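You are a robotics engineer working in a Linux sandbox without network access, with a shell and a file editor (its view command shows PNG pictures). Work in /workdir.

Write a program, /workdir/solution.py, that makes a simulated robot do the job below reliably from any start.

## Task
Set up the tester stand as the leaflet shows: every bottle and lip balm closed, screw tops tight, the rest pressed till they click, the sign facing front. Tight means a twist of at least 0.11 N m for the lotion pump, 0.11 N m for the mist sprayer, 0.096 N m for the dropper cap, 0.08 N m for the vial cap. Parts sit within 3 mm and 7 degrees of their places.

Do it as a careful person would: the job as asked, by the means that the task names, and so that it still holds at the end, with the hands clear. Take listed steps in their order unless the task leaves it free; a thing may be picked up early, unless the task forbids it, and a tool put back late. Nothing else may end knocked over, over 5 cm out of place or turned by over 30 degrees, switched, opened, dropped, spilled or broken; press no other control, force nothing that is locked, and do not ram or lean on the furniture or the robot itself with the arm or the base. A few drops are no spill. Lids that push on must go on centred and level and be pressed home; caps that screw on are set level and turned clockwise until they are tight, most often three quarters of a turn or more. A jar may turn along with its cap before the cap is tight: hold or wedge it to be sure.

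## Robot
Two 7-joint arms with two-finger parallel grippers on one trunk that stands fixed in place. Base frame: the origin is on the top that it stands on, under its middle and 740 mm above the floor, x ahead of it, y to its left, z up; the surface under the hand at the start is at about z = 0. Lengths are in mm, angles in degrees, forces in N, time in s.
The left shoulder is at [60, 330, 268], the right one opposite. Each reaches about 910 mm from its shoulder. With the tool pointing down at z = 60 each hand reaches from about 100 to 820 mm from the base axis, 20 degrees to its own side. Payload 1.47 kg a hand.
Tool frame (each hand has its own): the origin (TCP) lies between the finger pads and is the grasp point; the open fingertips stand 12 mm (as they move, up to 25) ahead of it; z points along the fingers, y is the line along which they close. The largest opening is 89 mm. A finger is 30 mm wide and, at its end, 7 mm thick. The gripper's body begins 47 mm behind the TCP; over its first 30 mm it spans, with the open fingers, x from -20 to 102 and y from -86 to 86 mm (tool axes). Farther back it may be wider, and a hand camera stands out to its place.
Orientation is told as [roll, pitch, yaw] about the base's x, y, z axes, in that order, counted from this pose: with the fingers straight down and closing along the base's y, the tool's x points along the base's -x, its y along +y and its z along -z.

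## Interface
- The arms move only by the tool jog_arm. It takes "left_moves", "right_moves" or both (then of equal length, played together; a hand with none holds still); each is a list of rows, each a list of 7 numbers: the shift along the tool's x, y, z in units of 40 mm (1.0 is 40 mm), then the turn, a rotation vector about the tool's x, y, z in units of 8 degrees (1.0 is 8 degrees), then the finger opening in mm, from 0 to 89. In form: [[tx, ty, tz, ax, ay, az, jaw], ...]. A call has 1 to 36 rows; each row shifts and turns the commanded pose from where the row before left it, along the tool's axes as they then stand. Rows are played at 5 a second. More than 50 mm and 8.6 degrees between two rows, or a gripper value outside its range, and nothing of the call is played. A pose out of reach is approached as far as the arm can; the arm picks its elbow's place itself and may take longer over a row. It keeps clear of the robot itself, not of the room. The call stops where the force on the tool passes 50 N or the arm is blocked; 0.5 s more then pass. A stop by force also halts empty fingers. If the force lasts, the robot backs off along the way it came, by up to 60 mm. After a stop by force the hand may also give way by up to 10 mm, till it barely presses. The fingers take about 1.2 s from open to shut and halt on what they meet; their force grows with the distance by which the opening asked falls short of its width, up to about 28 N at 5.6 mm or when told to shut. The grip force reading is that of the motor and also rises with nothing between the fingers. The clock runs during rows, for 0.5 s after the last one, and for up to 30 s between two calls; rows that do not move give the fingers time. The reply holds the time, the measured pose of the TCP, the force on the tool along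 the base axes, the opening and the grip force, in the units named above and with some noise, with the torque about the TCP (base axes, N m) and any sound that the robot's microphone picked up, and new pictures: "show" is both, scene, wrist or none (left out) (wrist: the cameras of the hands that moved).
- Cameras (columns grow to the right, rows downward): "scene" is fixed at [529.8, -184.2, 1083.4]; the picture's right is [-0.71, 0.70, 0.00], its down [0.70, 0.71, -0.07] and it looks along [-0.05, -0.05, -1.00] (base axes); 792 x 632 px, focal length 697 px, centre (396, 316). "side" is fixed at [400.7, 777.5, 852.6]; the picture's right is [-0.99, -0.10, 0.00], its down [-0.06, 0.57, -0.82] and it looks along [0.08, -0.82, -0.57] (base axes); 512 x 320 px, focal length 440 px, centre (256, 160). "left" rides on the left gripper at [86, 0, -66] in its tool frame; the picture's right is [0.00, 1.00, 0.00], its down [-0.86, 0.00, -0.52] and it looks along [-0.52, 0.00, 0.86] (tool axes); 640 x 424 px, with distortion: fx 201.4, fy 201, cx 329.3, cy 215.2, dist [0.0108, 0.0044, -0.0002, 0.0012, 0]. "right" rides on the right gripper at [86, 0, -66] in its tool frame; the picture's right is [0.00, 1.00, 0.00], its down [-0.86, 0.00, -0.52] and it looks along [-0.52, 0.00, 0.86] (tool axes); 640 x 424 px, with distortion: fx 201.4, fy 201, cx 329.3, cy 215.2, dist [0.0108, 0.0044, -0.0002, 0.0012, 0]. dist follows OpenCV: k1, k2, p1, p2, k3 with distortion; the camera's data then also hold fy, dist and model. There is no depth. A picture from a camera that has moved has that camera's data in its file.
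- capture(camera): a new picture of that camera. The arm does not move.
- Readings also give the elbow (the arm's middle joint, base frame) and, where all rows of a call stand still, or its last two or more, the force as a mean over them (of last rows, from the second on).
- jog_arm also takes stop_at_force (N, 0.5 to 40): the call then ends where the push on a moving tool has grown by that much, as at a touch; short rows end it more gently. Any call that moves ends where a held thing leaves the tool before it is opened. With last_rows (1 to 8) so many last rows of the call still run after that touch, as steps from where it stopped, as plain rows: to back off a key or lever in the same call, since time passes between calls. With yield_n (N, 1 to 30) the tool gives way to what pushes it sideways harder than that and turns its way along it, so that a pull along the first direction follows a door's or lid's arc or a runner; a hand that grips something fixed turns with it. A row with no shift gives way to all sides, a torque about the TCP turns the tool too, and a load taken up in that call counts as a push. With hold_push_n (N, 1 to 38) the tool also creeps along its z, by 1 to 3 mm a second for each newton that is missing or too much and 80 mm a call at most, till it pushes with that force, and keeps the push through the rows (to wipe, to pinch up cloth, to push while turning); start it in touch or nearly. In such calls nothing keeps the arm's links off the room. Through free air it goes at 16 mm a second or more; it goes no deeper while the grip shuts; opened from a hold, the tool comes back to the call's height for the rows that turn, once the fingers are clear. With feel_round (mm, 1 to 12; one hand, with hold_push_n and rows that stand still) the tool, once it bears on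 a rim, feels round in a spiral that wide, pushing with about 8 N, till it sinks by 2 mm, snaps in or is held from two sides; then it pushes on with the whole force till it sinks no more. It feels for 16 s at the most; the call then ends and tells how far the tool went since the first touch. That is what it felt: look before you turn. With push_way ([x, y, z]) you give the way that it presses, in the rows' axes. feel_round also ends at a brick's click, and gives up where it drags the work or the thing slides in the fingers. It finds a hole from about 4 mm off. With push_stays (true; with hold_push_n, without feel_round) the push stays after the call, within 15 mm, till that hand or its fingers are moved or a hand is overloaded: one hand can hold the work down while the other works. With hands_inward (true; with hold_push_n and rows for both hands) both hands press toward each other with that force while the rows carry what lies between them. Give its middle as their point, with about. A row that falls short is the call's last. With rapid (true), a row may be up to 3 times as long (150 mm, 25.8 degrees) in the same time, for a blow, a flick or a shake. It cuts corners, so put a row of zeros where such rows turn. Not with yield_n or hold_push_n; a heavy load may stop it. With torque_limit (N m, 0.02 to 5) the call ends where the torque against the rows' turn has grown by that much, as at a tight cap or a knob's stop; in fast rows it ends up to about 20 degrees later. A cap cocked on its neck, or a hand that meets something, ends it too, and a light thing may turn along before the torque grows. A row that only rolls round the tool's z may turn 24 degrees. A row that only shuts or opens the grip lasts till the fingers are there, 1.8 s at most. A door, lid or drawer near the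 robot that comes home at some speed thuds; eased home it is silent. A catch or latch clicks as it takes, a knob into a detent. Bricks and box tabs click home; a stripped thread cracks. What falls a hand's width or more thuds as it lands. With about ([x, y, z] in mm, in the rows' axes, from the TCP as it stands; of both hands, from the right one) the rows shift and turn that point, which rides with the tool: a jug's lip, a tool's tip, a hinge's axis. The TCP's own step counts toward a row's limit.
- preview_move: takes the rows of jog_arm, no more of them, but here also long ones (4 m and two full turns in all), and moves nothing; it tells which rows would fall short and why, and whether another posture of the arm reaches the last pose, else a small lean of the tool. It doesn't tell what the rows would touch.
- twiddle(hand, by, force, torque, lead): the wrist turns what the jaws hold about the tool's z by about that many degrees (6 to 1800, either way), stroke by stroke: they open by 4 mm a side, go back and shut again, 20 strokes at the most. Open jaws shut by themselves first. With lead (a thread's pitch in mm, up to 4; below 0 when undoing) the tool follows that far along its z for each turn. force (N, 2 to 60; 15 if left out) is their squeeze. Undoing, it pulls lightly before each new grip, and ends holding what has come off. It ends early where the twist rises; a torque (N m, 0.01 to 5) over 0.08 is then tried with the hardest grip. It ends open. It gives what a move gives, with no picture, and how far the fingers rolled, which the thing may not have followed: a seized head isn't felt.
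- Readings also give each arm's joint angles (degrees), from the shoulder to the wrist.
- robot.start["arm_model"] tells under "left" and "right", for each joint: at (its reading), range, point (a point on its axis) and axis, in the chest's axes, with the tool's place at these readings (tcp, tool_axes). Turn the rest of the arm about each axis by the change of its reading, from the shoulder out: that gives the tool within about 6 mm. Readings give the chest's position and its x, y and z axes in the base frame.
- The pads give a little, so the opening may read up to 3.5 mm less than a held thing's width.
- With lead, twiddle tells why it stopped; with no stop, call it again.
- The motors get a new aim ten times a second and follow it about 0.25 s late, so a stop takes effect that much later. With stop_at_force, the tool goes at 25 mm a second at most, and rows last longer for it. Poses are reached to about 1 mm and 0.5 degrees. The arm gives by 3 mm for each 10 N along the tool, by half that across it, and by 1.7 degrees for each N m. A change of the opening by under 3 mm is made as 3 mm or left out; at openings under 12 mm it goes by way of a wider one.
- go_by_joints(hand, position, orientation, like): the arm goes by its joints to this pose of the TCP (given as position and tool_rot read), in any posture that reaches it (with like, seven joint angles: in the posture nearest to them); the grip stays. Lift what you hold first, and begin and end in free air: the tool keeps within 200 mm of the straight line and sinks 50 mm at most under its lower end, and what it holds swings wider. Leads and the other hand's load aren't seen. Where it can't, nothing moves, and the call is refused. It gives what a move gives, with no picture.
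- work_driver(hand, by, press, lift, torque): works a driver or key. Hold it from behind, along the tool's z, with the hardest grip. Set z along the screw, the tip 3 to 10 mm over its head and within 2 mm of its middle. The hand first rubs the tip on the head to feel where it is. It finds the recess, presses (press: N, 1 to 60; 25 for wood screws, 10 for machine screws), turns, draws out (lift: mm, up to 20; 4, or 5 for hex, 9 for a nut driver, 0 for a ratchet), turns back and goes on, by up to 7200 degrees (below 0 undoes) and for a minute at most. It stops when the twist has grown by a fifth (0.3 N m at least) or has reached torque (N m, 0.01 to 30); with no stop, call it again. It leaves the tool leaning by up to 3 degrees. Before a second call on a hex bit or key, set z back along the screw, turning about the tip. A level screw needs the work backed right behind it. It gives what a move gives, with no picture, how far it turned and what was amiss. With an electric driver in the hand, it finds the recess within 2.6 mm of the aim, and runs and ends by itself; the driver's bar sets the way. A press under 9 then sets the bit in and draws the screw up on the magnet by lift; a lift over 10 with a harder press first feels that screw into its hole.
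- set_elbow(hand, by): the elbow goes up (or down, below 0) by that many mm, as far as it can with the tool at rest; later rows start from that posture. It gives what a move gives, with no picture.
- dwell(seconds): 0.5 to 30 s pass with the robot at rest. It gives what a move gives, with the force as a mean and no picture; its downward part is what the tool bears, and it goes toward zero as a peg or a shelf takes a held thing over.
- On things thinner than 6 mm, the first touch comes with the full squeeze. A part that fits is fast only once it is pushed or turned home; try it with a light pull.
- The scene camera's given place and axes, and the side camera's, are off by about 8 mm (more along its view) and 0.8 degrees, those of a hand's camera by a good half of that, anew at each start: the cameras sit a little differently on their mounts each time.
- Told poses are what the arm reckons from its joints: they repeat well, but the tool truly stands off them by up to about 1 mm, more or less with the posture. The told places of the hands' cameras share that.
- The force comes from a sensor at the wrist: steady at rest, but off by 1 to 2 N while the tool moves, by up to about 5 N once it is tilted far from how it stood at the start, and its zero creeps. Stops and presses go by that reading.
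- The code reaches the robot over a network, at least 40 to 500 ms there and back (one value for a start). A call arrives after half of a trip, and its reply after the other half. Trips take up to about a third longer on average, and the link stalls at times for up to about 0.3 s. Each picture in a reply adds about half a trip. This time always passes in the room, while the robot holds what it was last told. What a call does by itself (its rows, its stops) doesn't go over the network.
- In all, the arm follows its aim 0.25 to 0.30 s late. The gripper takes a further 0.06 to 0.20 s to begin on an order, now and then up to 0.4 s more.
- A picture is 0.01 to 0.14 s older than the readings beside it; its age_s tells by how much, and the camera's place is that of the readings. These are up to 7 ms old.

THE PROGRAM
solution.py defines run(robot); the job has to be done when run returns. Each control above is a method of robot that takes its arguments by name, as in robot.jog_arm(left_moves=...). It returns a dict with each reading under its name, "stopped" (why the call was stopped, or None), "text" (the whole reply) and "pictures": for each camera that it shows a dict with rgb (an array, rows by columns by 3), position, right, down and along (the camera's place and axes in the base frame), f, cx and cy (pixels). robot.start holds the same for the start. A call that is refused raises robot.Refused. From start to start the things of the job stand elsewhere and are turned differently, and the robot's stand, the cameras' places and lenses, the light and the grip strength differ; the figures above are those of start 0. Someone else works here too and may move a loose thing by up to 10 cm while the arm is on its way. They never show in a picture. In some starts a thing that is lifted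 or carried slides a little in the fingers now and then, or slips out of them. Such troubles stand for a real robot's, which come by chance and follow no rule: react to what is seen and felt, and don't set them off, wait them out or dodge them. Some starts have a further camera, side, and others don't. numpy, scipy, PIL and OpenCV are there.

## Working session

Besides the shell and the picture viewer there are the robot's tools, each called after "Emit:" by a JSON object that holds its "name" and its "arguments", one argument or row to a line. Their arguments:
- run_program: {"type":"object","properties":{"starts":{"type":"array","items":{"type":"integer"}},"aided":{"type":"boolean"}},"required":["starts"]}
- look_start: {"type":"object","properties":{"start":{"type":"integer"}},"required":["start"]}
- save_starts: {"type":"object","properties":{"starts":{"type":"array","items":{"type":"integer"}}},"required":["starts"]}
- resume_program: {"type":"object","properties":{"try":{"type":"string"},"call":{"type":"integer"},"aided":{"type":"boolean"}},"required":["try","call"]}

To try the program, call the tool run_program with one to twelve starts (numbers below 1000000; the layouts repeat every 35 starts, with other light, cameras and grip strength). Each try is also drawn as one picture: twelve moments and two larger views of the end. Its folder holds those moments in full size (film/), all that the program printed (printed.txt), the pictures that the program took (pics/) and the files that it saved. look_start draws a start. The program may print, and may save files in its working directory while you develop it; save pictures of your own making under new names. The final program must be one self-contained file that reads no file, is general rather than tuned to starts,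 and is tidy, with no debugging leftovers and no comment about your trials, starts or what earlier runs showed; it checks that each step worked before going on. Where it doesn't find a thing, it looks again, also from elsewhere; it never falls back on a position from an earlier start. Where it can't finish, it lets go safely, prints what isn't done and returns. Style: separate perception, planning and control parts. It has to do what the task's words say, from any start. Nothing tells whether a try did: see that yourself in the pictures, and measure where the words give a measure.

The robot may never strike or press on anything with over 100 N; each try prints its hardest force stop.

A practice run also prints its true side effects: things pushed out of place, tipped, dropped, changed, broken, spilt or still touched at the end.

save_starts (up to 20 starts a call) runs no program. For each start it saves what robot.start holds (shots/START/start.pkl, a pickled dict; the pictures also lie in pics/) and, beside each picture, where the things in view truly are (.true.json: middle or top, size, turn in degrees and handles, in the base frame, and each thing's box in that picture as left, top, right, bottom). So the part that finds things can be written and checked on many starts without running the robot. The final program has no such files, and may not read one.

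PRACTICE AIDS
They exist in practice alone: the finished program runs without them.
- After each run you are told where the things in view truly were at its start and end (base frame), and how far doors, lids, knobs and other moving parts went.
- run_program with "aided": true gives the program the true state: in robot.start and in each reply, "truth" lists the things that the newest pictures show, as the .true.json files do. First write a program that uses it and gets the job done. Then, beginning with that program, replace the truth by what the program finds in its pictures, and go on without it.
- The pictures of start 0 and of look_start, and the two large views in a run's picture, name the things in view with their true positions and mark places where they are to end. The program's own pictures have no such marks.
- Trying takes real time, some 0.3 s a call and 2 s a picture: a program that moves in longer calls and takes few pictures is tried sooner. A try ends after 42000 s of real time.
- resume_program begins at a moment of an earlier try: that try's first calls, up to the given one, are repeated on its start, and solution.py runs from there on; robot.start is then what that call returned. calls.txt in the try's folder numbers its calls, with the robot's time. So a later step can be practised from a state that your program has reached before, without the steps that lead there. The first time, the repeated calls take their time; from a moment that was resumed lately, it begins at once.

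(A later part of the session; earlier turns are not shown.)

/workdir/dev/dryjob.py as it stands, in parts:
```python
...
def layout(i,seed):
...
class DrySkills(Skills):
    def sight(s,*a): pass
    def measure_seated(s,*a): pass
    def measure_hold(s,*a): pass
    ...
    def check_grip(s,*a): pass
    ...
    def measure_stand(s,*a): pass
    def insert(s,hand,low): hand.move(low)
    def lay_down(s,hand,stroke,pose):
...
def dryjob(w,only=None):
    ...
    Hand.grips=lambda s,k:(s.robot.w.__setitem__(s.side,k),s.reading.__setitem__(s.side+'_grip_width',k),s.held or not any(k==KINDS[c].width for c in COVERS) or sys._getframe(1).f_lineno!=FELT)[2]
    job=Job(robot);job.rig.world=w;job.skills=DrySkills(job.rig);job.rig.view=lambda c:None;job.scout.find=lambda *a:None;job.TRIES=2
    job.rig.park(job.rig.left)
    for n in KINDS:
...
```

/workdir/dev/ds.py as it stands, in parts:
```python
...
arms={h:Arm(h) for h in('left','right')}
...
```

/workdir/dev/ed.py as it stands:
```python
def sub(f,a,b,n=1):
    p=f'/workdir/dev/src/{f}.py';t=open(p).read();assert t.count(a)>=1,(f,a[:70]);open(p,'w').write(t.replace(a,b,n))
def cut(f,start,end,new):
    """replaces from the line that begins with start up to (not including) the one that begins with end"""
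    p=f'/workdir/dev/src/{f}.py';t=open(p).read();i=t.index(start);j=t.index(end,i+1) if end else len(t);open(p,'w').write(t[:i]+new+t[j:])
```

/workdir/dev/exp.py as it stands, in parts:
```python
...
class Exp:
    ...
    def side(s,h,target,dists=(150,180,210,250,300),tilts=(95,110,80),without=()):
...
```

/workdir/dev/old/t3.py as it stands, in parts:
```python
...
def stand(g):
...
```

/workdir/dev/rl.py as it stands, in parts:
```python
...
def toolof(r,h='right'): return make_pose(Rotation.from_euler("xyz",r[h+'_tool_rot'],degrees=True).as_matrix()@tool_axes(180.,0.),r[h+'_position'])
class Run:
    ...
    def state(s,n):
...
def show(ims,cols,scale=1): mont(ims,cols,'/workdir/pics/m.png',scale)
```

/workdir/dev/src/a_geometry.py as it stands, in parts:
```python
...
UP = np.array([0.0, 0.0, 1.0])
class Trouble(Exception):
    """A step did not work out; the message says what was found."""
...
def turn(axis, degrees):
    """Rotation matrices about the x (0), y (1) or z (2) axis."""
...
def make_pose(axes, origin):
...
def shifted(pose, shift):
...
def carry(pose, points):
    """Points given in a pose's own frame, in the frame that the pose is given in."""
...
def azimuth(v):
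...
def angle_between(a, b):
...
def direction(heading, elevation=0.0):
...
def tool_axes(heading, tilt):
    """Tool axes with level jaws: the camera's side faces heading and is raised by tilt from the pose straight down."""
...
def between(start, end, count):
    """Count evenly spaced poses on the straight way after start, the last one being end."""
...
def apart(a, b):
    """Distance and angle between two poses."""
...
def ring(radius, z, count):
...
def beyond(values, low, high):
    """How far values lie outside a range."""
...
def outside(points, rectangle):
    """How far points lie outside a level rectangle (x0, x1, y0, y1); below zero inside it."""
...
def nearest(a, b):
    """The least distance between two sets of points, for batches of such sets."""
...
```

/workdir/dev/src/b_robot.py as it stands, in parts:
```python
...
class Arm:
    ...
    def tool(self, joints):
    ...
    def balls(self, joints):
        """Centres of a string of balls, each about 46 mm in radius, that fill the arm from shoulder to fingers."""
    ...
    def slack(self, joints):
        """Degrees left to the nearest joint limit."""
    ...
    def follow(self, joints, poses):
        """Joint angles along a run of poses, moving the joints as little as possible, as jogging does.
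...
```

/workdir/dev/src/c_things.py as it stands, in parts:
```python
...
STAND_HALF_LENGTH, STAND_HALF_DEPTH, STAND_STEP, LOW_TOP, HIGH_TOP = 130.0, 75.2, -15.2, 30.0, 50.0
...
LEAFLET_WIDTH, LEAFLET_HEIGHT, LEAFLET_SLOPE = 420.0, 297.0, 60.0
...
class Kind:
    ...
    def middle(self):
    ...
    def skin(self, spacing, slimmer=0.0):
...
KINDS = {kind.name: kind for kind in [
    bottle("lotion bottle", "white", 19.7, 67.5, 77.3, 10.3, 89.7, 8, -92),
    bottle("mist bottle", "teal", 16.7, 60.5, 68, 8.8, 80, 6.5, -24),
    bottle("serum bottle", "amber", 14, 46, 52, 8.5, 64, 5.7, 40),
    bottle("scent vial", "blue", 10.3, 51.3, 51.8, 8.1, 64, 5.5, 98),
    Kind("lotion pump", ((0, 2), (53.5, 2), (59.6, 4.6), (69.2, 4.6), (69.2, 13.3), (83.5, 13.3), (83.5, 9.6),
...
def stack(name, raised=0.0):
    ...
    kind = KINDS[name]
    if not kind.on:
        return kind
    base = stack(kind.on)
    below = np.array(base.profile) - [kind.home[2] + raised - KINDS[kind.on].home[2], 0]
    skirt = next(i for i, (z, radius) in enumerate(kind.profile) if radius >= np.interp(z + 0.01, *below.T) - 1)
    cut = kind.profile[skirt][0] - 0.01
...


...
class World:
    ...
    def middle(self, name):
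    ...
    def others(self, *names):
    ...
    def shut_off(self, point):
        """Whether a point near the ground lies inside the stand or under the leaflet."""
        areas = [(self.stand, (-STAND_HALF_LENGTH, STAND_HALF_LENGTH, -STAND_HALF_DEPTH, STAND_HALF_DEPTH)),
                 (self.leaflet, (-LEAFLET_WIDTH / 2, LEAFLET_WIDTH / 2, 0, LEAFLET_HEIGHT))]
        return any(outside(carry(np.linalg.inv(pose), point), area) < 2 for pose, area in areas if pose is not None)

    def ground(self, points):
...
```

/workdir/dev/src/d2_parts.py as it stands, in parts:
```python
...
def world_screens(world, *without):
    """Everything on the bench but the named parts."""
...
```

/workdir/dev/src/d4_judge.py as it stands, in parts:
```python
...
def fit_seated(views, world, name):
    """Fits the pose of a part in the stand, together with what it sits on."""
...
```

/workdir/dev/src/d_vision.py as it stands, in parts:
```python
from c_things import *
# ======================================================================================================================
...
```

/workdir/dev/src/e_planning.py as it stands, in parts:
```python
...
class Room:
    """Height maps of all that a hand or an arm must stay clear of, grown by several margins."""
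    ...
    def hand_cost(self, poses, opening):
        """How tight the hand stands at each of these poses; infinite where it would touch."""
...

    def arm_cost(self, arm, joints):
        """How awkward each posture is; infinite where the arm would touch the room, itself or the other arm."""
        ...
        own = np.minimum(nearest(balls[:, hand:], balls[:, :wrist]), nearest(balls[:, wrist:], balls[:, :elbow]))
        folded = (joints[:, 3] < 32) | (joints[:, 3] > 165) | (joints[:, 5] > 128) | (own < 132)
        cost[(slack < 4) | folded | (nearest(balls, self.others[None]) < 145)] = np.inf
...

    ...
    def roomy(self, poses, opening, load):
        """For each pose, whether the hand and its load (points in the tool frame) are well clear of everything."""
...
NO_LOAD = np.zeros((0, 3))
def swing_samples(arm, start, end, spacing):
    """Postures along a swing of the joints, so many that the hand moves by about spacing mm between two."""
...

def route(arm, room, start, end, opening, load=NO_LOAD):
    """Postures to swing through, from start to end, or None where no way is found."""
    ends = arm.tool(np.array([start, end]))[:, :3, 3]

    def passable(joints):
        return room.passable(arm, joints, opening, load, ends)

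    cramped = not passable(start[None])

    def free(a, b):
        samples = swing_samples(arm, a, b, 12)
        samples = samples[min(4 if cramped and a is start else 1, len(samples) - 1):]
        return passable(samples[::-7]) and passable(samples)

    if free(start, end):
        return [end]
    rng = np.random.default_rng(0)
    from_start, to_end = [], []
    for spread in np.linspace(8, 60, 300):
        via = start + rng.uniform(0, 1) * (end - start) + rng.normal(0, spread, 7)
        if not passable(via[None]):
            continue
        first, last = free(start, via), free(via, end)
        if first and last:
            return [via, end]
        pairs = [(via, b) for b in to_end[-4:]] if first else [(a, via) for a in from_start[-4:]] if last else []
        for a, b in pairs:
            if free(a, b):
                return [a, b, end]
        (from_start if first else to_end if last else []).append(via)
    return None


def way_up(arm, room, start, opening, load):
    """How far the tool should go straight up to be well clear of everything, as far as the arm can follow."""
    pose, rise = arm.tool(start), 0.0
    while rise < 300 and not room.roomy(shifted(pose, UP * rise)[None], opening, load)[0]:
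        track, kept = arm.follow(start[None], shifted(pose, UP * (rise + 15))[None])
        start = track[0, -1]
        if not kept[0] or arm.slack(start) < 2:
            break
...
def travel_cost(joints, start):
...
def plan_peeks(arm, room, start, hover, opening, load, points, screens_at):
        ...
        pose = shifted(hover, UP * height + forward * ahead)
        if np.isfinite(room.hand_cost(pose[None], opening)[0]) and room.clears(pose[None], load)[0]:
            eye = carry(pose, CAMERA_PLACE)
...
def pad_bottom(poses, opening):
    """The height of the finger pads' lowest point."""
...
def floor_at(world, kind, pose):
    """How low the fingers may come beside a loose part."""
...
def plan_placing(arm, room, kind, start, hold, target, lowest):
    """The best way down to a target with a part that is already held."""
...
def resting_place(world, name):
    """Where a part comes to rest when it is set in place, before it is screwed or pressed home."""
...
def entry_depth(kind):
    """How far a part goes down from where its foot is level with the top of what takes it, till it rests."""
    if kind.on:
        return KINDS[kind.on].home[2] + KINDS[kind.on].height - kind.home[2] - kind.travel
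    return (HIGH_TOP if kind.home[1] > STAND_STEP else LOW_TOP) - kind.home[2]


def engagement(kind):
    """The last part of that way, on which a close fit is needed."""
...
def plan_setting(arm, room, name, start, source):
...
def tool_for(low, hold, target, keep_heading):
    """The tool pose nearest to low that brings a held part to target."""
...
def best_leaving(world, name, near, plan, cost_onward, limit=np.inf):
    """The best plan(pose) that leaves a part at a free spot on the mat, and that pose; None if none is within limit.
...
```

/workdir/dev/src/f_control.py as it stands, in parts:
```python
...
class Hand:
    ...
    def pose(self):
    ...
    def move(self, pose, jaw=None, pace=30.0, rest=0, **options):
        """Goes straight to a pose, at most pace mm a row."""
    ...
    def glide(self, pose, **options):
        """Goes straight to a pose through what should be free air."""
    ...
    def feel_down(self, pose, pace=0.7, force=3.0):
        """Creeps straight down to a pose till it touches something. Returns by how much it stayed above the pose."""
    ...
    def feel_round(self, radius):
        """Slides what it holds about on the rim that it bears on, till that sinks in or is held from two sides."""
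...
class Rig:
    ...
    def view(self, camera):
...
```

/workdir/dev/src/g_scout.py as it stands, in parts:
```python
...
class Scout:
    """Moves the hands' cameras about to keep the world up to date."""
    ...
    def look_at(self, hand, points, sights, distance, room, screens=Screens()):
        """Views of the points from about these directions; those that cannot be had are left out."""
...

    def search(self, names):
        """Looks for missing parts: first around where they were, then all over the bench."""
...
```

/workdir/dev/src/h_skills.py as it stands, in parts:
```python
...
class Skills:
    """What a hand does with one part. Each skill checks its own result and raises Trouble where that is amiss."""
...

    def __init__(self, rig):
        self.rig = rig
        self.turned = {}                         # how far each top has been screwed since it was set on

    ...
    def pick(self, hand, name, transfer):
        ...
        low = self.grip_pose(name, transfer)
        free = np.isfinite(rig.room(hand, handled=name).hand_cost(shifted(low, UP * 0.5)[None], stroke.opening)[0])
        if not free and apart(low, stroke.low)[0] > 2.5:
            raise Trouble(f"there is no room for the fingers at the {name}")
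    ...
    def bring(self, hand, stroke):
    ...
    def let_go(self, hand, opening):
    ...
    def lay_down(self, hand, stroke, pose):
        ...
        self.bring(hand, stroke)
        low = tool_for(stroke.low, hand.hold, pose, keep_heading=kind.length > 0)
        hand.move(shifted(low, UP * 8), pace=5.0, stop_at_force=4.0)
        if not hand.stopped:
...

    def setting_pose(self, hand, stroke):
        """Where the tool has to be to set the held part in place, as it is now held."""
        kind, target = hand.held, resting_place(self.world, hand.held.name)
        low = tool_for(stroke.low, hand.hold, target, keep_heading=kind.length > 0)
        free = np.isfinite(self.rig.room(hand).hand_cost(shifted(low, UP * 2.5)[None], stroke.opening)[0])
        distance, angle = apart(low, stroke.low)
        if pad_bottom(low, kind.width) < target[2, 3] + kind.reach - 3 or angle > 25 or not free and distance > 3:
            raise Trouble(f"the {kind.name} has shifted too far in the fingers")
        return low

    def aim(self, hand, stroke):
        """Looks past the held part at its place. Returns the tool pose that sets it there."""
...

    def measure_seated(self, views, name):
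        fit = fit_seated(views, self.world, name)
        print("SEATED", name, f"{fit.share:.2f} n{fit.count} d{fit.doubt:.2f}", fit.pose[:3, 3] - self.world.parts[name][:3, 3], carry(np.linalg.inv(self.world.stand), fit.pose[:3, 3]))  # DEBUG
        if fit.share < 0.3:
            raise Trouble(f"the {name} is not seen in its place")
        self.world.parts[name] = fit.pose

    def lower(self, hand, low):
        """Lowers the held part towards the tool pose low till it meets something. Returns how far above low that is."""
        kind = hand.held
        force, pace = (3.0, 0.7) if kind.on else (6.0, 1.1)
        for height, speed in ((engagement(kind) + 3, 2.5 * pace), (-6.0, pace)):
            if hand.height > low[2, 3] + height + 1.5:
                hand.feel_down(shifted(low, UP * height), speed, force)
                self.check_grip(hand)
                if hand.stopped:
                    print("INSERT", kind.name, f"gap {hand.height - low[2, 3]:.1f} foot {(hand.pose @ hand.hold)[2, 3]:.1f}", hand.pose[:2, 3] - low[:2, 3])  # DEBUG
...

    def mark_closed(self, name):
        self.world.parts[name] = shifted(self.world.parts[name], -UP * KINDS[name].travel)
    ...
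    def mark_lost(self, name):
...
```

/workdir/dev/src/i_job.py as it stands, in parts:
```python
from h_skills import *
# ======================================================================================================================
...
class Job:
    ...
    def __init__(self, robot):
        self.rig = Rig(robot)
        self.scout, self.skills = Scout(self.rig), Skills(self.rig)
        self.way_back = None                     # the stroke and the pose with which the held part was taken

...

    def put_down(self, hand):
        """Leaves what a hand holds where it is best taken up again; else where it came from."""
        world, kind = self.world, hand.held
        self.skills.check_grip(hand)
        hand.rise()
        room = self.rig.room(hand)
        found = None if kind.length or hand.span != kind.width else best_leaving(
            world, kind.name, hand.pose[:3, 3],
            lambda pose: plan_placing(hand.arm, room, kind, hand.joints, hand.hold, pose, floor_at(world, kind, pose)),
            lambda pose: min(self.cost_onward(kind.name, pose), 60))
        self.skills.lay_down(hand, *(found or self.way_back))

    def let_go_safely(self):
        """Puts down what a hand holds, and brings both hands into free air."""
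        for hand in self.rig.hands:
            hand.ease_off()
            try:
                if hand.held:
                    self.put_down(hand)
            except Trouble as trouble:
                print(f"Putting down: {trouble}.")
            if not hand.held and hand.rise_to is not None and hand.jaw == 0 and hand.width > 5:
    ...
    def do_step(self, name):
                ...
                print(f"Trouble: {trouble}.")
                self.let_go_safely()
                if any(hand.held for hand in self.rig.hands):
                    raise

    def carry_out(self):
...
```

```bash
cd /workdir/runs; grep -E -A1 "^#(14[7-9]|15[0-2]) " 031_start8/out.txt | grep -v "^--" | cut -c1-170; echo; grep -E -A1 "^#(133[3-8]|135[0-5]|136[0-3]) " 031_start1/out.txt | grep -v "^--"| cut -c1-170; echo; grep -E -A1 "^#(161[0-8]) " 031_start13/out.txt | grep -v "^--"| cut -c1-200;  echo; grep -E -A1 "^#(89[5-9]|900) " 031_start5/out.txt | grep -v "^--"| cut -c1-220; cat ../dev/harness.py | sed -n 1,60p | cut -c1-220
```

```text
#147 pic right
SIGHT lotion pump 0.74 0.80 n289 d0.51 [-0.6  0.2  0. ]
#148 222s R jog5 {'stop_at_force': 4.0} p[251.3,-324.0,43.2] r[0,-20,-170] F[-0.4,-0.9,0.1] M[0.120,-0.080,-0.040] w44.8 g0 
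#149 224s R jog4 {'stop_at_force': 4.0} p[251.7,-323.5,30.7] r[-0,-20,-170] F[-0.7,-1.0,0.2] M[0.140,-0.120,-0.050] w44.8 g0 
#150 225s R jog1  p[251.6,-323.6,30.7] r[-0,-20,-170] F[-0.6,-1.1,0.3] M[0.140,-0.090,-0.050] w26.8 g28 
#151 226s R jog2  p[251.3,-323.9,80.6] r[-0,-20,-170] F[-0.3,-1.0,-0.3] M[0.130,-0.070,-0.050] w26.8 g28 
#152 pic right
HOLD 0.76 n246 d0.56 [-0.1  0.4  0.1] 0.7

#1333 2071s R go_by_j dq3 q[-3,-4,46,136,-6,72,-164]  p[307.1,-143.7,132.7] r[-15,22,27] F[-1.1,0.6,0.7] M[-0.080,-0.160,0.160] w56.0 g0 
#1334 2073s R go_by_j dq0 q[-14,45,73,132,-40,102,-160]  p[232.9,-186.2,77.5] r[0,55,75] F[-2.4,0.2,0.2] M[-0.020,-0.200,0.370] w56.0 g0 
#1335 pic right
LOCATE purple cap set() [221.5 153.9   9.7] [ 2.  10.   0.1] h-95 t0
#1336 2076s R jog1  p[232.8,-186.4,77.5] r[-0,55,75] F[-2.2,0.3,0.3] M[-0.030,-0.190,0.350] w34.8 g0 
#1337 2078s R jog2  p[233.1,-185.4,122.0] r[-0,55,75] F[-2.3,0.3,0.2] M[-0.040,-0.200,0.350] w34.8 g0 
Trouble: the right arm finds no free way.
#1338 2080s R jog1  p[233.1,-185.5,121.9] r[-0,55,75] F[-2.3,0.2,0.1] M[-0.040,-0.200,0.350] w56.0 g0 
#1339 2081s R go_by_j dq0 q[-31,46,85,143,-46,94,-160]  p[229.6,-196.5,64.1] r[-0,43,75] F[-1.9,0.6,0.6] M[-0.020,-0.210,0.270] w56.0 g0 
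#1350 pic right
SIGHT purple cap 0.82 0.80 n97 d0.51 [0.1 0.  0.1]
#1351 2098s R jog5 {'stop_at_force': 4.0} p[211.1,-253.9,42.5] r[-0,-15,-130] F[-0.5,0.6,0.6] M[-0.100,-0.090,0.090] w34.8 g0 
#1352 2099s R jog4 {'stop_at_force': 4.0} p[209.7,-254.4,29.4] r[-0,-15,-130] F[-0.6,0.7,0.8] M[-0.120,-0.090,0.110] w34.8 g0 
#1353 2101s R jog1  p[209.9,-254.1,29.4] r[0,-15,-130] F[-0.7,0.5,0.7] M[-0.090,-0.120,0.110] w17.1 g28 
#1354 2102s R jog2  p[211.1,-254.2,89.8] r[0,-15,-130] F[-0.7,0.5,0.1] M[-0.110,-0.100,0.110] w17.1 g28 
#1355 pic right
HOLD 0.85 n95 d1.25 [ 3.5 -0.9 -3.9] 1.5
#1360 2111s R jog1  p[209.1,-256.0,29.8] r[-0,-16,-130] F[-0.7,0.7,0.7] M[-0.110,-0.110,0.110] w34.5 g0 
#1361 2112s R jog2  p[209.0,-257.3,89.1] r[-0,-16,-130] F[-0.7,0.7,0.2] M[-0.130,-0.110,0.120] w34.5 g0 
STEP purple cap
#1362 2113s R jog1  p[209.1,-257.3,88.9] r[-0,-16,-130] F[-0.8,0.7,0.4] M[-0.130,-0.120,0.120] w55.7 g0 
A view is left out: the right arm finds no free way.
#1363 2116s R jog1  p[209.1,-257.3,88.9] r[-0,-16,-130] F[-0.6,0.7,0.4] M[-0.140,-0.090,0.120] w34.5 g0 
#1364 2118s R go_by_j dq7 q[-2,-1,43,132,147,-58,-148]  p[352.3,-261.7,194.0] r[29,1,-150] F[-1.1,0.2,-1.0] M[-0.120,-0.160,0.140] w34.5 g0 

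#1610 pic right
HOLD 0.70 n108 d2.06 [4.8 0.2 2.1] 46.7
#1611 2533s R go_by_j dq4 q[111,-45,-48,161,-45,72,-23]  p[209.3,-140.9,118.7] r[0,-15,-60] F[-0.7,-0.2,-0.9] M[0.030,-0.110,0.030] w17.3 g28 
#1612 pic right
HOLD 0.63 n107 d0.88 [0.1 0.2 0.4] 0.1
#1613 2537s R jog18 {'stop_at_force': 4.0} p[216.7,-153.1,51.5] r[0,22,-60] F[-0.3,-0.4,-0.7] M[0.110,-0.080,-0.060] w17.3 g28 the right forearm leant on something, up to 33 N | STOP16 touch
#1614 2538s R jog1  p[216.6,-153.0,51.4] r[0,22,-60] F[-0.8,-0.3,-0.7] M[0.100,-0.080,-0.060] w35.1 g0 
#1615 2540s R jog3  p[216.5,-152.6,67.4] r[1,22,-59] F[-0.8,-0.2,-0.9] M[0.090,-0.080,-0.060] w35.1 g0 the right forearm leant on something, up to 27 N | STOP3 the arm was blocked (forearm on somethin
STEP purple cap
#1616 2541s R jog1  p[216.4,-152.5,67.4] r[1,22,-59] F[-1.1,-0.1,-0.8] M[0.070,-0.120,-0.070] w56.4 g0 the right forearm leant on something, up to 6 N
A view is left out: the right arm finds no free way.
#1617 2544s R jog1  p[216.4,-152.5,67.3] r[1,22,-59] F[-0.9,0.0,-0.9] M[0.060,-0.090,-0.060] w35.1 g0 
#1618 2546s R jog2  p[225.5,-146.8,78.9] r[1,21,-59] F[-0.2,-0.5,-0.7] M[0.120,0.000,-0.040] w35.1 g0 the right forearm leant on something, up to 28 N | STOP2 the arm was blocked (forearm on something
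Trouble: the right arm finds no free way.

#895 1526s R jog2 {'stop_at_force': 3.0} p[613.7,-360.4,106.4] r[0,0,-110] F[0.5,-0.1,-0.7] M[0.010,0.110,0.030] w17.2 g28 
#896 1528s R jog27 {'stop_at_force': 3.0} p[614.1,-360.5,104.6] r[0,0,-110] F[0.5,-0.2,-0.8] M[0.030,0.100,0.030] w17.2 g28 STOP7 touch
INSERT pink cap gap 11.2 foot 76.3 [ 0.2 -0.1]
#897 pic right
HOLD 0.84 n79 d2.32 [12.1 -0.5  6. ] 40.8
#898 1530s R jog2  p[614.2,-360.4,107.4] r[0,0,-110] F[0.5,0.2,-1.1] M[-0.020,0.100,0.010] w17.2 g28 
#899 1534s R jog15  p[609.5,-379.4,120.4] r[0,38,-110] F[4.6,11.3,20.2] M[-1.350,1.090,-0.240] w17.2 g27 
Trouble: the right hand did not get where it was sent (it fell short).
#900 1535s R jog2  p[604.0,-389.4,164.2] r[-0,40,-110] F[0.7,0.1,-1.1] M[0.080,0.070,0.090] w17.2 g27 
#901 1536s R jog1  p[603.1,-388.8,178.8] r[-0,40,-110] F[0.7,0.0,-1.1] M[0.100,0.070,0.080] w17.2 g28 
"""Development only: logs every robot call and keeps the pictures."""
import sys,time,pickle,re,os,json,numpy as np
sys.path.insert(0,'/workdir/dev/src')
np.set_printoptions(precision=1,suppress=True,linewidth=220)
def f(v,n=1): return '['+','.join(f'{x:.{n}f}' for x in v)+']'
class Logged:
    def __init__(s,robot,quiet=True):
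        s._r=robot;s.job=None;s.start=robot.start;s.Refused=robot.Refused;s.n=0;s.t0=time.time();s.last=robot.start
        s.out=open('out.txt','w',buffering=1);s.pk=open('pics.pkl','wb');s.real=sys.stdout
        if quiet: sys.stdout=s.out
        pickle.dump(('start',{k:v for k,v in robot.start.items() if k!='pictures'}),s.pk)
        for c,p in robot.start.get('pictures',{}).items(): s.keep(c,p)
    def keep(s,c,p):
        pickle.dump(('pic',s.n,c,{k:v for k,v in p.items() if k!='rgb'},{k:v for k,v in s.last.items() if k.startswith(('left_','right_','truth'))}),s.pk);s.pk.flush()
    def __getattr__(s,name):
        fn=getattr(s._r,name)
        def call(**kw):
            s.n+=1
            try: r=fn(**kw)
            except s._r.Refused as e:
                print(f'#{s.n} {name} REFUSED',e,str(kw)[:400],file=s.out);raise
            if 'left_position' in r: s.last=r
            if 'truth' in r: s.last=dict(s.last,truth=r['truth'])
            for c,p in (r.get('pictures') or {}).items(): s.keep(c,p)
            if s.job and name in('capture','go_by_joints'):
                j=s.job;w=j.rig.world
                pickle.dump(('state',s.n,dict(world=w and dict(vars(w)),hands={h.side:dict(lens=h.lens,held=h.held and h.held.name,hold=h.hold,jaw=h.jaw,rise_to=h.rise_to) for h in j.rig.hands})),s.pk)
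            if name=='capture': print(f'#{s.n} pic {kw["camera"]}',file=s.out);return r
            if name=='preview_move': return r
            hs=[kw['hand']] if 'hand' in kw else [h for h in('left','right') if h+'_moves' in kw] or ['right']
            o={k:v for k,v in kw.items() if k not in('hand','left_moves','right_moves','position','orientation','like')}
            for h in hs:
                ex=[l for l in r['text'].split('\n') if l.strip() and not l.startswith(('t:','left_','right_','chest')) and 'joints allow a turn' not in l and not l.startswith(('hardest press','stops so far'))]
                ex=' | '.join(ex);ex=ex.replace('the force on the tool changed by as much as was asked','touch');ex=re.sub(r"; the commanded pose[^|]*","",ex);ex=re.sub(r"stopped in row (\d+) \(\w+ hand\):",r"STOP\1",ex)
                rows=kw.get(h+'_moves');dq=f" dq{np.abs(np.array(kw['like'])-r[h+'_joint angles']).max():.0f} q{f(r[h+'_joint angles'],0)}" if 'like' in kw else ''
                print(f"#{s.n} {r['t']:.0f}s {h[0].upper()} {'jog%d'%len(rows) if rows else name[:7]}{dq} {o or ''} p{f(r[h+'_position'])} r{f(r[h+'_tool_rot'],0)} F{f(r[h+'_contact_force'])} M{f(r[h+'_moment'],3)} w{r[h
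            return r
        return call
def load(run):
    """pictures of a run: list of dicts with rgb, n, name, reading"""
    import cv2,glob
    d=sorted(glob.glob(f'/workdir/runs/{run}*'))[0] if not run.startswith('/') else run
    out=[];fh=open(d+'/pics.pkl','rb');files=sorted(glob.glob(d+'/pics/*.png'),key=lambda x:int(x.split('/')[-1].split('_')[0]))
    by={}
    for x in files: by.setdefault(x.split('_')[-1][:-4],[]).append(x)
    while True:
        try: e=pickle.load(fh)
        except EOFError: break
        if e[0]=='pic':
            _,n,c,p,r=e;p.update(n=n,name=c,reading=r,file=by[c].pop(0));p['rgb']=cv2.imread(p['file'])[:,:,::-1].copy();out.append(p)
    return out

def restore(job,G):
    """with dev/resume.txt = 'RUN CALL' and a start time > 0: takes up that run's state"""
    if not os.path.exists('/workdir/dev/resume.txt') or job.rig.robot.start['t']<1: return
    import glob
    run,call=open('/workdir/dev/resume.txt').read().split();fh=open(sorted(glob.glob(f'/workdir/runs/{run}*'))[0]+'/pics.pkl','rb');st=None
    while True:
        try: e=pickle.load(fh)
        except EOFError: break
```

```bash
cd /workdir/dev; cat > a1.py <<'E'
from rl import *
A=arms['right']
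def why(room,q,opening):
    q=np.array(q,float)[None];b=A.balls(q).astype(np.float32)
    kept=[int(room.kept(b[:,i:i+1],room.arm_maps,room.COARSE)[0]) for i in range(1,A.HAND_BALL)]
    own=min(nearest(b[:,20:],b[:,:16])[0],nearest(b[:,16:],b[:,:6])[0])
    print('   q',q[0].round(),'cost',room.arm_cost(A,q),'kept',''.join(map(str,kept)),'own',round(float(own)),'slack',A.slack(q).round(),'other',nearest(b,room.others[None]).round(),'hand',room.hand_cost(A.tool(q),opening),'roomy',room.roomy(A.tool(q),opening,NO_LOAD))
for run,n in(('031_start8',152),('031_start1',1335),('031_start1',1355),('031_start13',1612)):
    R=Run(run);w,H=R.state(n+1);r=R.P[n]['reading'];q=np.array(r['right_joint angles']);print(run,n)
    room=Room(w,w.others(),arms['left'].balls(np.array(r['left_joint angles'])));why(room,q,30)
    if n==1612:
        T=toolof(r);T2=make_pose(Rotation.from_euler("xyz",[0,22,-60],degrees=True).as_matrix()@tool_axes(180.,0.),[216.7,-153.1,51.5]);tr,ok=A.follow(q[None],between(T,T2,10));why(room,tr[0,-1],17);print(A.balls(tr[0,-1]).round())
E
python a1.py; grep -n "TRUNK" src/*.py
```

```text
031_start8 152
   q [ 126.   45. -116.  163.   36.   70.  -38.] cost [7.9] kept 3333313333333333333 own 183 slack [18.] other [350.] hand [0.] roomy [ True]
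031_start1 1335
   q [ -14.   45.   73.  132.  -40.  102. -160.] cost [0.] kept 3333333333333333333 own 167 slack [15.] other [331.] hand [inf] roomy [False]
031_start1 1355
   q [ -48.   32.   98.  152.  142.  -57. -148.] cost [7.8] kept 3333333333333333333 own 133 slack [27.] other [434.] hand [0.] roomy [ True]
031_start13 1612
   q [111. -45. -48. 161. -45.  72. -23.] cost [3.1] kept 3223333333333333333 own 182 slack [20.] other [387.] hand [0.] roomy [ True]
   q [ 87. -64. -86. 173. -63.  49. -52.] cost [inf] kept 3202000010320123333 own 155 slack [8.] other [475.] hand [inf] roomy [False]
[[  60. -330.  268.]
 [ -20. -325.  268.]
 [ -23. -388.  299.]
 [ -22. -447.  327.]
 [  52. -464.  334.]
 [  48. -532.  367.]
 [  96. -583.  423.]
 [  99. -607.  373.]
 [ 101. -632.  324.]
 [ 149. -592.  313.]
 [ 193. -551.  306.]
 [ 190. -520.  369.]
 [ 200. -467.  343.]
 [ 210. -418.  320.]
 [ 257. -399.  290.]
 [ 266. -355.  269.]
 [ 269. -314.  251.]
 [ 211. -293.  270.]
 [ 264. -234.  283.]
 [ 252. -215.  228.]
 [ 241. -195.  172.]
 [ 197. -119.  154.]
 [ 230. -176.  116.]
 [ 220. -160.   70.]]
src/b_robot.py:9:TRUNK = ((95.0, 200.0), (50.0, 2000.0))           # radius and top of its foot and of its pole
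src/e_planning.py:43:            for radius, top in TRUNK:
```

```bash
cd /workdir/dev; python - <<'E'
from ed import *
cut('e_planning','''def route(''','''def way_up(''','''def route(arm, room, start, end, opening, load=NO_LOAD):
    """Postures to swing through, from start to end, or None where no way is found.

    Trees of free swings are grown from both ends, through postures that stray farther and farther, till they meet.
    """
    ends = arm.tool(np.array([start, end]))[:, :3, 3]

    def passable(joints):
        return room.passable(arm, joints, opening, load, ends)

    cramped = not passable(start[None])

    def free(a, b):
        samples = swing_samples(arm, a, b, 12)
        samples = samples[min(4 if cramped and a is start else 1, len(samples) - 1):]
        return passable(samples[::-7]) and passable(samples)

    def link(tree, via):
        nearby = sorted(tree[1:], key=lambda path: travel_cost(path[-1], via))[:3]
        return next((path for path in [tree[0], *nearby] if free(path[-1], via)), None)

    def straightened(way):
        if len(way) < 3:
            return way[1:]
        last = next(i for i in range(len(way) - 1, 0, -1) if i == 1 or free(way[0], way[i]))
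        return [way[last], *straightened(way[last:])]

    if free(start, end):
        return [end]
    rng, trees = np.random.default_rng(0), ([[start]], [[end]])
    for count, spread in enumerate(np.r_[np.linspace(8, 50, 200), np.full(1000, 30)]):
        a, b = (tree[rng.integers(len(tree)) * (count > 100)][-1] for tree in trees)
        via = a + rng.uniform(0, 1) * (b - a) + rng.normal(0, spread, 7)
        if passable(via[None]):
            first, last = paths = [link(tree, via) for tree in trees]
            if first and last:
                return straightened([*first, via, *last[::-1]])
            for tree, path in zip(trees, paths):
                tree += [[*path, via]] if path else []
    return None


''')
E
cat > a1.py <<'E'
from rl import *
A=arms['right']
for run,n,name in(('031_start8',152,'lotion pump'),('031_start1',1335,'purple cap'),('031_start1',1355,'purple cap')):
    R=Run(run);w,H=R.state(n+1);r=R.P[n]['reading'];q=np.array(r['right_joint angles']);print(run,n,w.missing)
    w0,_=R.state(n-7) if n!=1335 else (w,0);others=arms['left'].balls(np.array(r['left_joint angles']))
    src=w0.parts[name];room=Room(w0,w0.others(name)+[(name,src),(name,resting_place(w0,name))],others,handled=name)
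    q0=np.array(R.P[max(k for k in R.ns if k<=n-7)]['reading']['right_joint angles']) if n!=1335 else q
    tr=plan_setting(A,room,name,q0,src);print('  plan',tr.cost,tr.pick.joints,tr.place.joints)
    w.parts.pop(name,None) if n!=1335 else 0
    room=Room(w,w.others(),others);load=NO_LOAD if n==1335 else carry(tr.hold,KINDS[name].skin(8));op=35 if n==1335 else round(KINDS[name].width)
    rise=way_up(A,room,q,op,load)
    if rise: q=A.follow(q[None],between(A.tool(q),shifted(A.tool(q),UP*rise),5))[0][0,-1]
    t=time.process_time();way=route(A,room,q,tr.pick.joints if n==1335 else tr.place.joints,op,load);print('  rise',rise,q,f'{time.process_time()-t:.1f}s',way and np.array(way).round())
    if n==1335: print({k:carry(np.linalg.inv(w.stand),w.middle(k)).round() for k in w.parts if k not in w.seated},carry(np.linalg.inv(w.stand),r['right_position']))
E
python a1.py
```

```text
031_start8 152 set()
  plan 32.41018054148421 [  90.7   27.8 -102.3  151.9 -148.7  -48.7  -49.1] [ 36.   44.3 -19.4  90.4 -66.5 111.3 130.8]
  rise 0.0 [ 126.1   45.4 -116.4  162.7   36.4   70.3  -38. ] 0.1s [[ 90.  17. -74. 122.  -3. 100.  61.]
 [ 36.  44. -19.  90. -66. 111. 131.]]
031_start1 1335 set()
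  plan 15.231187131977597 [ 145.    50.5 -118.8  161.4   36.    81.9  -31.6] [101.6  30.2 -82.7 119.4  10.4  72.7 -58.6]
  rise 45.0 [ -19.6   40.9   80.9  131.8  -35.3  106.8 -162.8] 0.1s [[   9.   33.   60.  124.  -20.  106. -123.]
 [  13.   -0.   16.  117.  -60.  127.  -42.]
 [  66.   25.  -98.   70.  -41.  118.  -80.]
 [ 145.   50. -119.  161.   36.   82.  -32.]]
{'sign': array([ -1., 121., 106.]), 'purple cap': array([216., 162.,  10.])} [252.8  98.   78.2]
031_start1 1355 set()
  plan 13.886143394642533 [ -48.1   30.4   96.5  151.   143.9  -55.9 -149.7] [-30.7   4.4  50.2 121.8  -3.6  70.4   1.5]
  rise 0.0 [ -48.5   32.3   97.7  151.7  142.2  -56.9 -147.7] 0.3s [[ -39.  -34.   61.  137.  141.  -70. -141.]
 [ -31.    4.   50.  122.   -4.   70.    2.]]
```

```bash
cd /workdir/runs; cat 031_start*/out.txt | awk '/^SEATED/{n=$2" "$3; s=$4; if(!(n in m)||s<m[n])m[n]=s; t[n]+=s; c[n]++; if(s<0.4)l[n]=l[n]" "s"("$5")"} END{for(n in m)printf "%s min %.2f mean %.2f n%d %s\n",n,m[n],t[n]/c[n],c[n],l[n]}' | sort; grep -h "^SEATED sign" 031_start*/out.txt | cut -c1-100; cat 031_start*/out.txt | awk '/^STAND/{print $2}' | sort | head -5 | tr '\n' ' ';  cat 031_start*/out.txt | awk '/^SIGHT/{print $5,$6,$2,$3}' | sort | head -12 | tr '\n' ';'
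```

```text
dropper cap min 0.62 mean 0.82 n12 
green cap min 0.63 mean 0.79 n14 
green tube min 0.41 mean 0.69 n15 
lotion bottle min 0.35 mean 0.89 n16  0.35(n206)
lotion pump min 0.00 mean 0.74 n29  0.00(n0)
mist bottle min 0.71 mean 0.88 n16 
mist sprayer min 0.67 mean 0.76 n22 
pink cap min 0.00 mean 0.75 n15  0.00(n0)
pink tube min 0.51 mean 0.77 n15 
purple cap min 0.73 mean 0.79 n12 
purple tube min 0.54 mean 0.73 n16 
roller insert min 0.55 mean 0.72 n19 
scent vial min 0.44 mean 0.72 n14 
serum bottle min 0.51 mean 0.77 n14 
sign 0.60 min 0.00 mean 0.00 n1 
sign 0.79 min 0.00 mean 0.00 n1 
sign 0.93 min 0.00 mean 0.00 n1 
sign 0.94 min 0.00 mean 0.00 n2 
sign 0.99 min 0.00 mean 0.00 n1 
sign 1.00 min 0.00 mean 0.00 n1 
slim cover min 0.63 mean 0.80 n12 
vial cap min 0.59 mean 0.69 n12 
wide cover min 0.78 mean 0.83 n10 
yellow cap min 0.68 mean 0.82 n12 
yellow tube min 0.57 mean 0.77 n17 
SEATED sign 0.93 n82 d0.41 [-0.2  0.8  0. ] [ 0.7 60.  34. ]
SEATED sign 0.79 n86 d0.39 [-0.1 -0.1 -0. ] [-0.  60.7 34. ]
SEATED sign 0.94 n88 d0.39 [0.2 0.1 0.1] [-0.1 60.2 34.1]
SEATED sign 0.94 n82 d0.38 [-0.1  0.9 -0. ] [ 0.7 59.9 34. ]
SEATED sign 0.60 n82 d0.40 [-0.7 -0.2  0. ] [ 0.3 61.1 34. ]
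SEATED sign 1.00 n86 d0.40 [ 0.7 -0.4 -0. ] [-0.8 60.3 34. ]
SEATED sign 0.99 n86 d0.39 [-0.5  1.1  0.1] [ 1.1 60.1 34.1]
0.66 0.67 0.68 0.69 0.69 0.00 n0 pink cap;0.00 n0 pink cap;0.36 n94 pink cap;0.40 n112 vial cap;0.44 n127 green tube;0.45 n82 pink cap;0.47 n75 purple cap;0.48 n112 wide cover;0.49 n133 scent vial;0.49 n86 purple cap;0.51 n170 green tube;0.51 n79 pink cap;
```

```bash
cd /workdir/dev; python - <<'E'
from ed import *
sub('c_things','''        areas = [(self.stand, (-STAND_HALF_LENGTH, STAND_HALF_LENGTH, -STAND_HALF_DEPTH, STAND_HALF_DEPTH)),
                 (self.leaflet, (-LEAFLET_WIDTH / 2, LEAFLET_WIDTH / 2, 0, LEAFLET_HEIGHT))]
        return any(outside(carry(np.linalg.inv(pose), point), area) < 2 for pose, area in areas if pose is not None)
''','''        areas = [(self.stand if point[2] < LOW_TOP else None,
                  (-STAND_HALF_LENGTH, STAND_HALF_LENGTH, -STAND_HALF_DEPTH, STAND_HALF_DEPTH)),
                 (self.leaflet, (-LEAFLET_WIDTH / 2, LEAFLET_WIDTH / 2, 0, LEAFLET_HEIGHT))]
        return any(outside(carry(np.linalg.inv(pose), point), area) < 2 for pose, area in areas if pose is not None)
''')
sub('c_things','Whether a point near the ground lies','Whether a point lies')
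sub('e_planning','''        folded = (joints''','''        cost += 0.2 * beyond(own, 148, np.inf)
        folded = (joints''')
sub('e_planning','''def way_up(''','''def can_reach(arm, room, start, pose):
    """Whether the arm stays clear of everything, itself included, while the tool goes straight to a pose."""
    track, kept = arm.follow(start[None], between(arm.tool(start), pose, 6))
    return kept[0] and np.isfinite(room.arm_cost(arm, track[0, 1::2])).all()


def way_up(''')
sub('h_skills','''    def __init__(self, rig):
        self.rig = rig
''','''    def __init__(self, rig, scout):
        self.rig, self.scout = rig, scout
''')
sub('i_job','''        self.scout, self.skills = Scout(self.rig), Skills(self.rig)
''','''        self.scout = Scout(self.rig)
        self.skills = Skills(self.rig, self.scout)
''')
sub('h_skills','''        low = tool_for(stroke.low, hand.hold, pose, keep_heading=kind.length > 0)
        hand.move(shifted(low, UP * 8)''','''        low, room = tool_for(stroke.low, hand.hold, pose, keep_heading=kind.length > 0), self.rig.room(hand)
        if not (room.fits(shifted(low, UP * 2.5), stroke.opening) and can_reach(hand.arm, room, hand.joints, low)):
            low = stroke.low
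        hand.move(shifted(low, UP * 8)''')
sub('e_planning','''    def arm_cost(''','''    def fits(self, pose, opening):
        return np.isfinite(self.hand_cost(pose[None], opening)[0])

    def arm_cost(''')
sub('e_planning','''if np.isfinite(room.hand_cost(pose[None], opening)[0]) and room.clears''','''if room.fits(pose, opening) and room.clears''')
sub('h_skills','''        free = np.isfinite(rig.room(hand, handled=name).hand_cost(shifted(low, UP * 0.5)[None], stroke.opening)[0])
''','''        free = rig.room(hand, handled=name).fits(shifted(low, UP * 0.5), stroke.opening)
''')
cut('h_skills','''    def setting_pose(''','''    def aim(''','''    def setting_pose(self, hand, stroke):
        """Where the tool has to be to set the held part in place, as it is now held."""
        kind, target, room = hand.held, resting_place(self.world, hand.held.name), self.rig.room(hand)
        low = tool_for(stroke.low, hand.hold, target, keep_heading=kind.length > 0)
        distance, angle = apart(low, stroke.low)
        free = room.fits(shifted(low, UP * 2.5), stroke.opening) and can_reach(hand.arm, room, hand.joints, low)
        if pad_bottom(low, kind.width) < target[2, 3] + kind.reach - 3 or not free and max(distance, angle) > 3:
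            raise Trouble(f"the {kind.name} has shifted too far in the fingers")
        return low

''')
sub('h_skills','''        if kind.on:
            self.measure_seated(views, kind.on)
        else:
            self.measure_stand(views)
''','''        if not kind.on:
            self.measure_stand(views)
        elif not self.measure_seated(views, kind.on):
            raise Trouble(f"the {kind.on} is not seen in its place")
''')
cut('h_skills','''    def measure_seated(''','''    def lower(''','''    def measure_seated(self, views, name):
        """Corrects the pose of a part in the stand. Tells whether the views show it there."""
        fit = fit_seated(views, self.world, name)
        print("SEATED", name, f"{fit.share:.2f} n{fit.count} d{fit.doubt:.2f}", fit.pose[:3, 3] - self.world.parts[name][:3, 3], carry(np.linalg.inv(self.world.stand), fit.pose[:3, 3]))  # DEBUG
        if fit.share > 0.3 and fit.count > 15:
            self.world.parts[name] = fit.pose
        return self.world.parts[name] is fit.pose

    def confirm_seated(self, hand, name):
        """Makes sure that a part is in its place: by a look from where the hand is, or else from the front."""
        if not (self.measure_seated([self.rig.view(hand.side)], name)
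                or self.measure_seated(self.scout.look_at_seated(hand, name), name)):
            self.mark_lost(name)
            raise Trouble(f"the {name} is not seen in its place")

''')
cut('h_skills','''    def insert(''','''    def mark_closed(''','''    def insert(self, hand, stroke, low):
        """Lowers the held part till it rests in its place. Where it meets a rim, it tries again a little to the side.

        A screw top is not lifted for that, since it would take its bottle along if it has caught the thread.
        """
        kind = hand.held
        slack = max(0.45 * engagement(kind), 2.5)
        hand.glide(shifted(low, UP * (entry_depth(kind) + 7)))
        gap = self.lower(hand, low)
        for offset in np.vstack([np.zeros(3), ring(1.0, 0, 6)[[3, 0, 2, 5, 4, 1]], ring(1.9, 0, 10), ring(2.8, 0, 12)]):
            if gap < slack:
                return
            if not offset.any():
                self.measure_hold(hand, [self.rig.view(hand.side)])
                before, low = low, self.setting_pose(hand, stroke)
                gap = (hand.pose @ hand.hold)[2, 3] - (low @ hand.hold)[2, 3]
                if gap < slack or max(apart(before, low)) < 1:
                    continue
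            if kind.twist and gap < engagement(kind) + 4:
                return hand.feel_round(3.5)
            aim = shifted(low, turn(2, azimuth(low[:3, 1]) + 90) @ offset)
            hand.glide(shifted(hand.pose, UP * 3), pace=3.0)
            hand.glide(shifted(aim, UP * (gap + 3)), pace=2.0)
            gap = self.lower(hand, aim)
        if gap >= slack:
            raise Trouble(f"the {kind.name} does not go into its place")

    def set_in_place(self, hand, stroke):
        world, kind, name = self.world, hand.held, hand.held.name
        self.bring(hand, stroke)
        low = self.aim(hand, stroke)
        clicks = hand.clicks
        self.insert(hand, stroke, low)
        self.let_go(hand, stroke.opening)
        world.parts[name], self.turned[name] = resting_place(world, name), 0.0
        world.seated.add(name)
        if hand.clicks > clicks and not kind.twist or not kind.on:
            self.mark_closed(name)
        self.confirm_seated(hand, name)

''')
sub('g_scout','''    def search(self, names):''','''    def look_at_seated(self, hand, name):
        """Views of a part in the stand from two sides."""
        world = self.world
        sights = direction(azimuth(world.stand[:3, 1]) + np.array([-30, 50]), -50.0)
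        return self.look_at(hand, carry(world.parts[name], KINDS[name].skin(12)), sights, 160.0, self.rig.room(hand),
                            world_screens(world, name))

    def search(self, names):''')
cut('i_job','''    def put_down(''','''    def let_go_safely''','''    def put_down(self, hand):
        """Leaves what a hand holds where it is best taken up again; else where it came from; else right below."""
        world, kind = self.world, hand.held
        self.skills.check_grip(hand)
        hand.rise()
        room = self.rig.room(hand)
        best = None if kind.length or hand.span != kind.width else best_leaving(
            world, kind.name, hand.pose[:3, 3],
            lambda pose: plan_placing(hand.arm, room, kind, hand.joints, hand.hold, pose, floor_at(world, kind, pose)),
            lambda pose: min(self.cost_onward(kind.name, pose), 60))
        for way in filter(None, (best, self.way_back)):
            try:
                return self.skills.lay_down(hand, *way)
            except Trouble as trouble:
                print(f"Putting down: {trouble}.")
                self.skills.check_grip(hand)
        hand.feel_down(shifted(hand.pose, -UP * hand.height), pace=8.0)
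        self.skills.let_go(hand, hand.width + 12)
        world.missing.add(kind.name)

''')
sub('i_job','''                self.let_go_safely()
                if any(hand.held for hand in self.rig.hands):
                    raise
''','''                self.let_go_safely()
''')
E
sed -i 's/job.skills=DrySkills(job.rig)/job.skills=DrySkills(job.rig,job.scout)/; s/def measure_seated(s,\*a): pass/def measure_seated(s,*a): return True/; s/def insert(s,hand,low)/def insert(s,hand,stroke,low)/' dryjob.py; grep -n "def apart" -A4 src/a_geometry.py; sed -n '/def let_go_safely/,/def do_step/p' src/i_job.py; (python dryjob.py 3 0 6 7 9 > /tmp/o1 2>&1 & python dryjob.py 3 10 11 12 14 > /tmp/o2 2>&1; wait); cat /tmp/o1 /tmp/o2 | cut -c1-400
```

```text
108:def apart(a, b):
109-    """Distance and angle between two poses."""
110-    swing = Rotation.from_matrix(a[:3, :3].T @ b[:3, :3]).magnitude()
111-    return np.linalg.norm(a[:3, 3] - b[:3, 3]), np.degrees(swing)
112-
    def let_go_safely(self):
        """Puts down what a hand holds, and brings both hands into free air."""
        for hand in self.rig.hands:
            hand.ease_off()
            try:
                if hand.held:
                    self.put_down(hand)
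            except Trouble as trouble:
                print(f"Putting down: {trouble}.")
            if not hand.held and hand.rise_to is not None and hand.jaw == 0 and hand.width > 5:
                hand.set_jaw(hand.width + 9)
            hand.rise()

    def do_step(self, name):
0 47s undone [] staged ['lotion pump', 'dropper cap'] dear ['pink cap 21.8'] {} []
6 62s undone [] staged ['vial cap', 'yellow tube', 'purple tube'] dear ['vial cap 20.9'] {'!!!': 1} []
7 109s undone ['slim cover'] staged ['lotion pump', 'roller insert'] dear ['dropper cap 22.7', 'roller insert 21.9'] {'Trouble: no way is found to bring the slim cover to its place.': 2} []
9 42s undone [] staged ['lotion pump'] dear ['lotion pump 21.7'] {} []
10 92s undone [] staged ['dropper cap', 'purple cap', 'roller insert'] dear ['dropper cap 21.9', 'roller insert 28.0'] {} []
11 72s undone [] staged ['lotion pump'] dear ['lotion pump 20.8', 'slim cover 22.5'] {} []
12 62s undone ['roller insert', 'vial cap'] staged ['lotion pump', 'dropper cap', 'pink tube'] dear ['dropper cap 36.9'] {'Trouble: no way is found to bring the roller insert to its place.': 2} []
14 96s undone [] staged ['lotion pump', 'dropper cap'] dear ['dropper cap 32.5'] {} []
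```

```bash
cd /workdir/dev; cat > a1.py <<'E'
from dryjob import *
from top import top,show
ims=[]
for i,name in((7,'slim cover'),(12,'roller insert')):
    w=layout(i,3);ims.append(top(w,(70,440,-190,230),1.5,mark=[name]));print(carry(np.linalg.inv(w.stand),w.middle(name)),angle_between(w.parts[name][:3,2],UP))
show(ims,2)
E
python a1.py; grep -B3 '!!!' /tmp/dry6.txt | cut -c1-150
```

```text
[212.5 102.2  19. ] 90.0
[200.  148.3   8.5] 131.0
STEP purple cap
LOCATE purple cap set() [274.3 120.5  17.5] [0. 0. 0.] h0 t0
PLAN purple cap 18.0 right span17 [ 0.7  0.  30. ] (-95, 5, 35, 13.6) (-65, 5, 35, 1.5)
!!! jog leaves the reach [  88.5  -30.1  -41.6  154.2  151.9  -47.6 -151. ]
```

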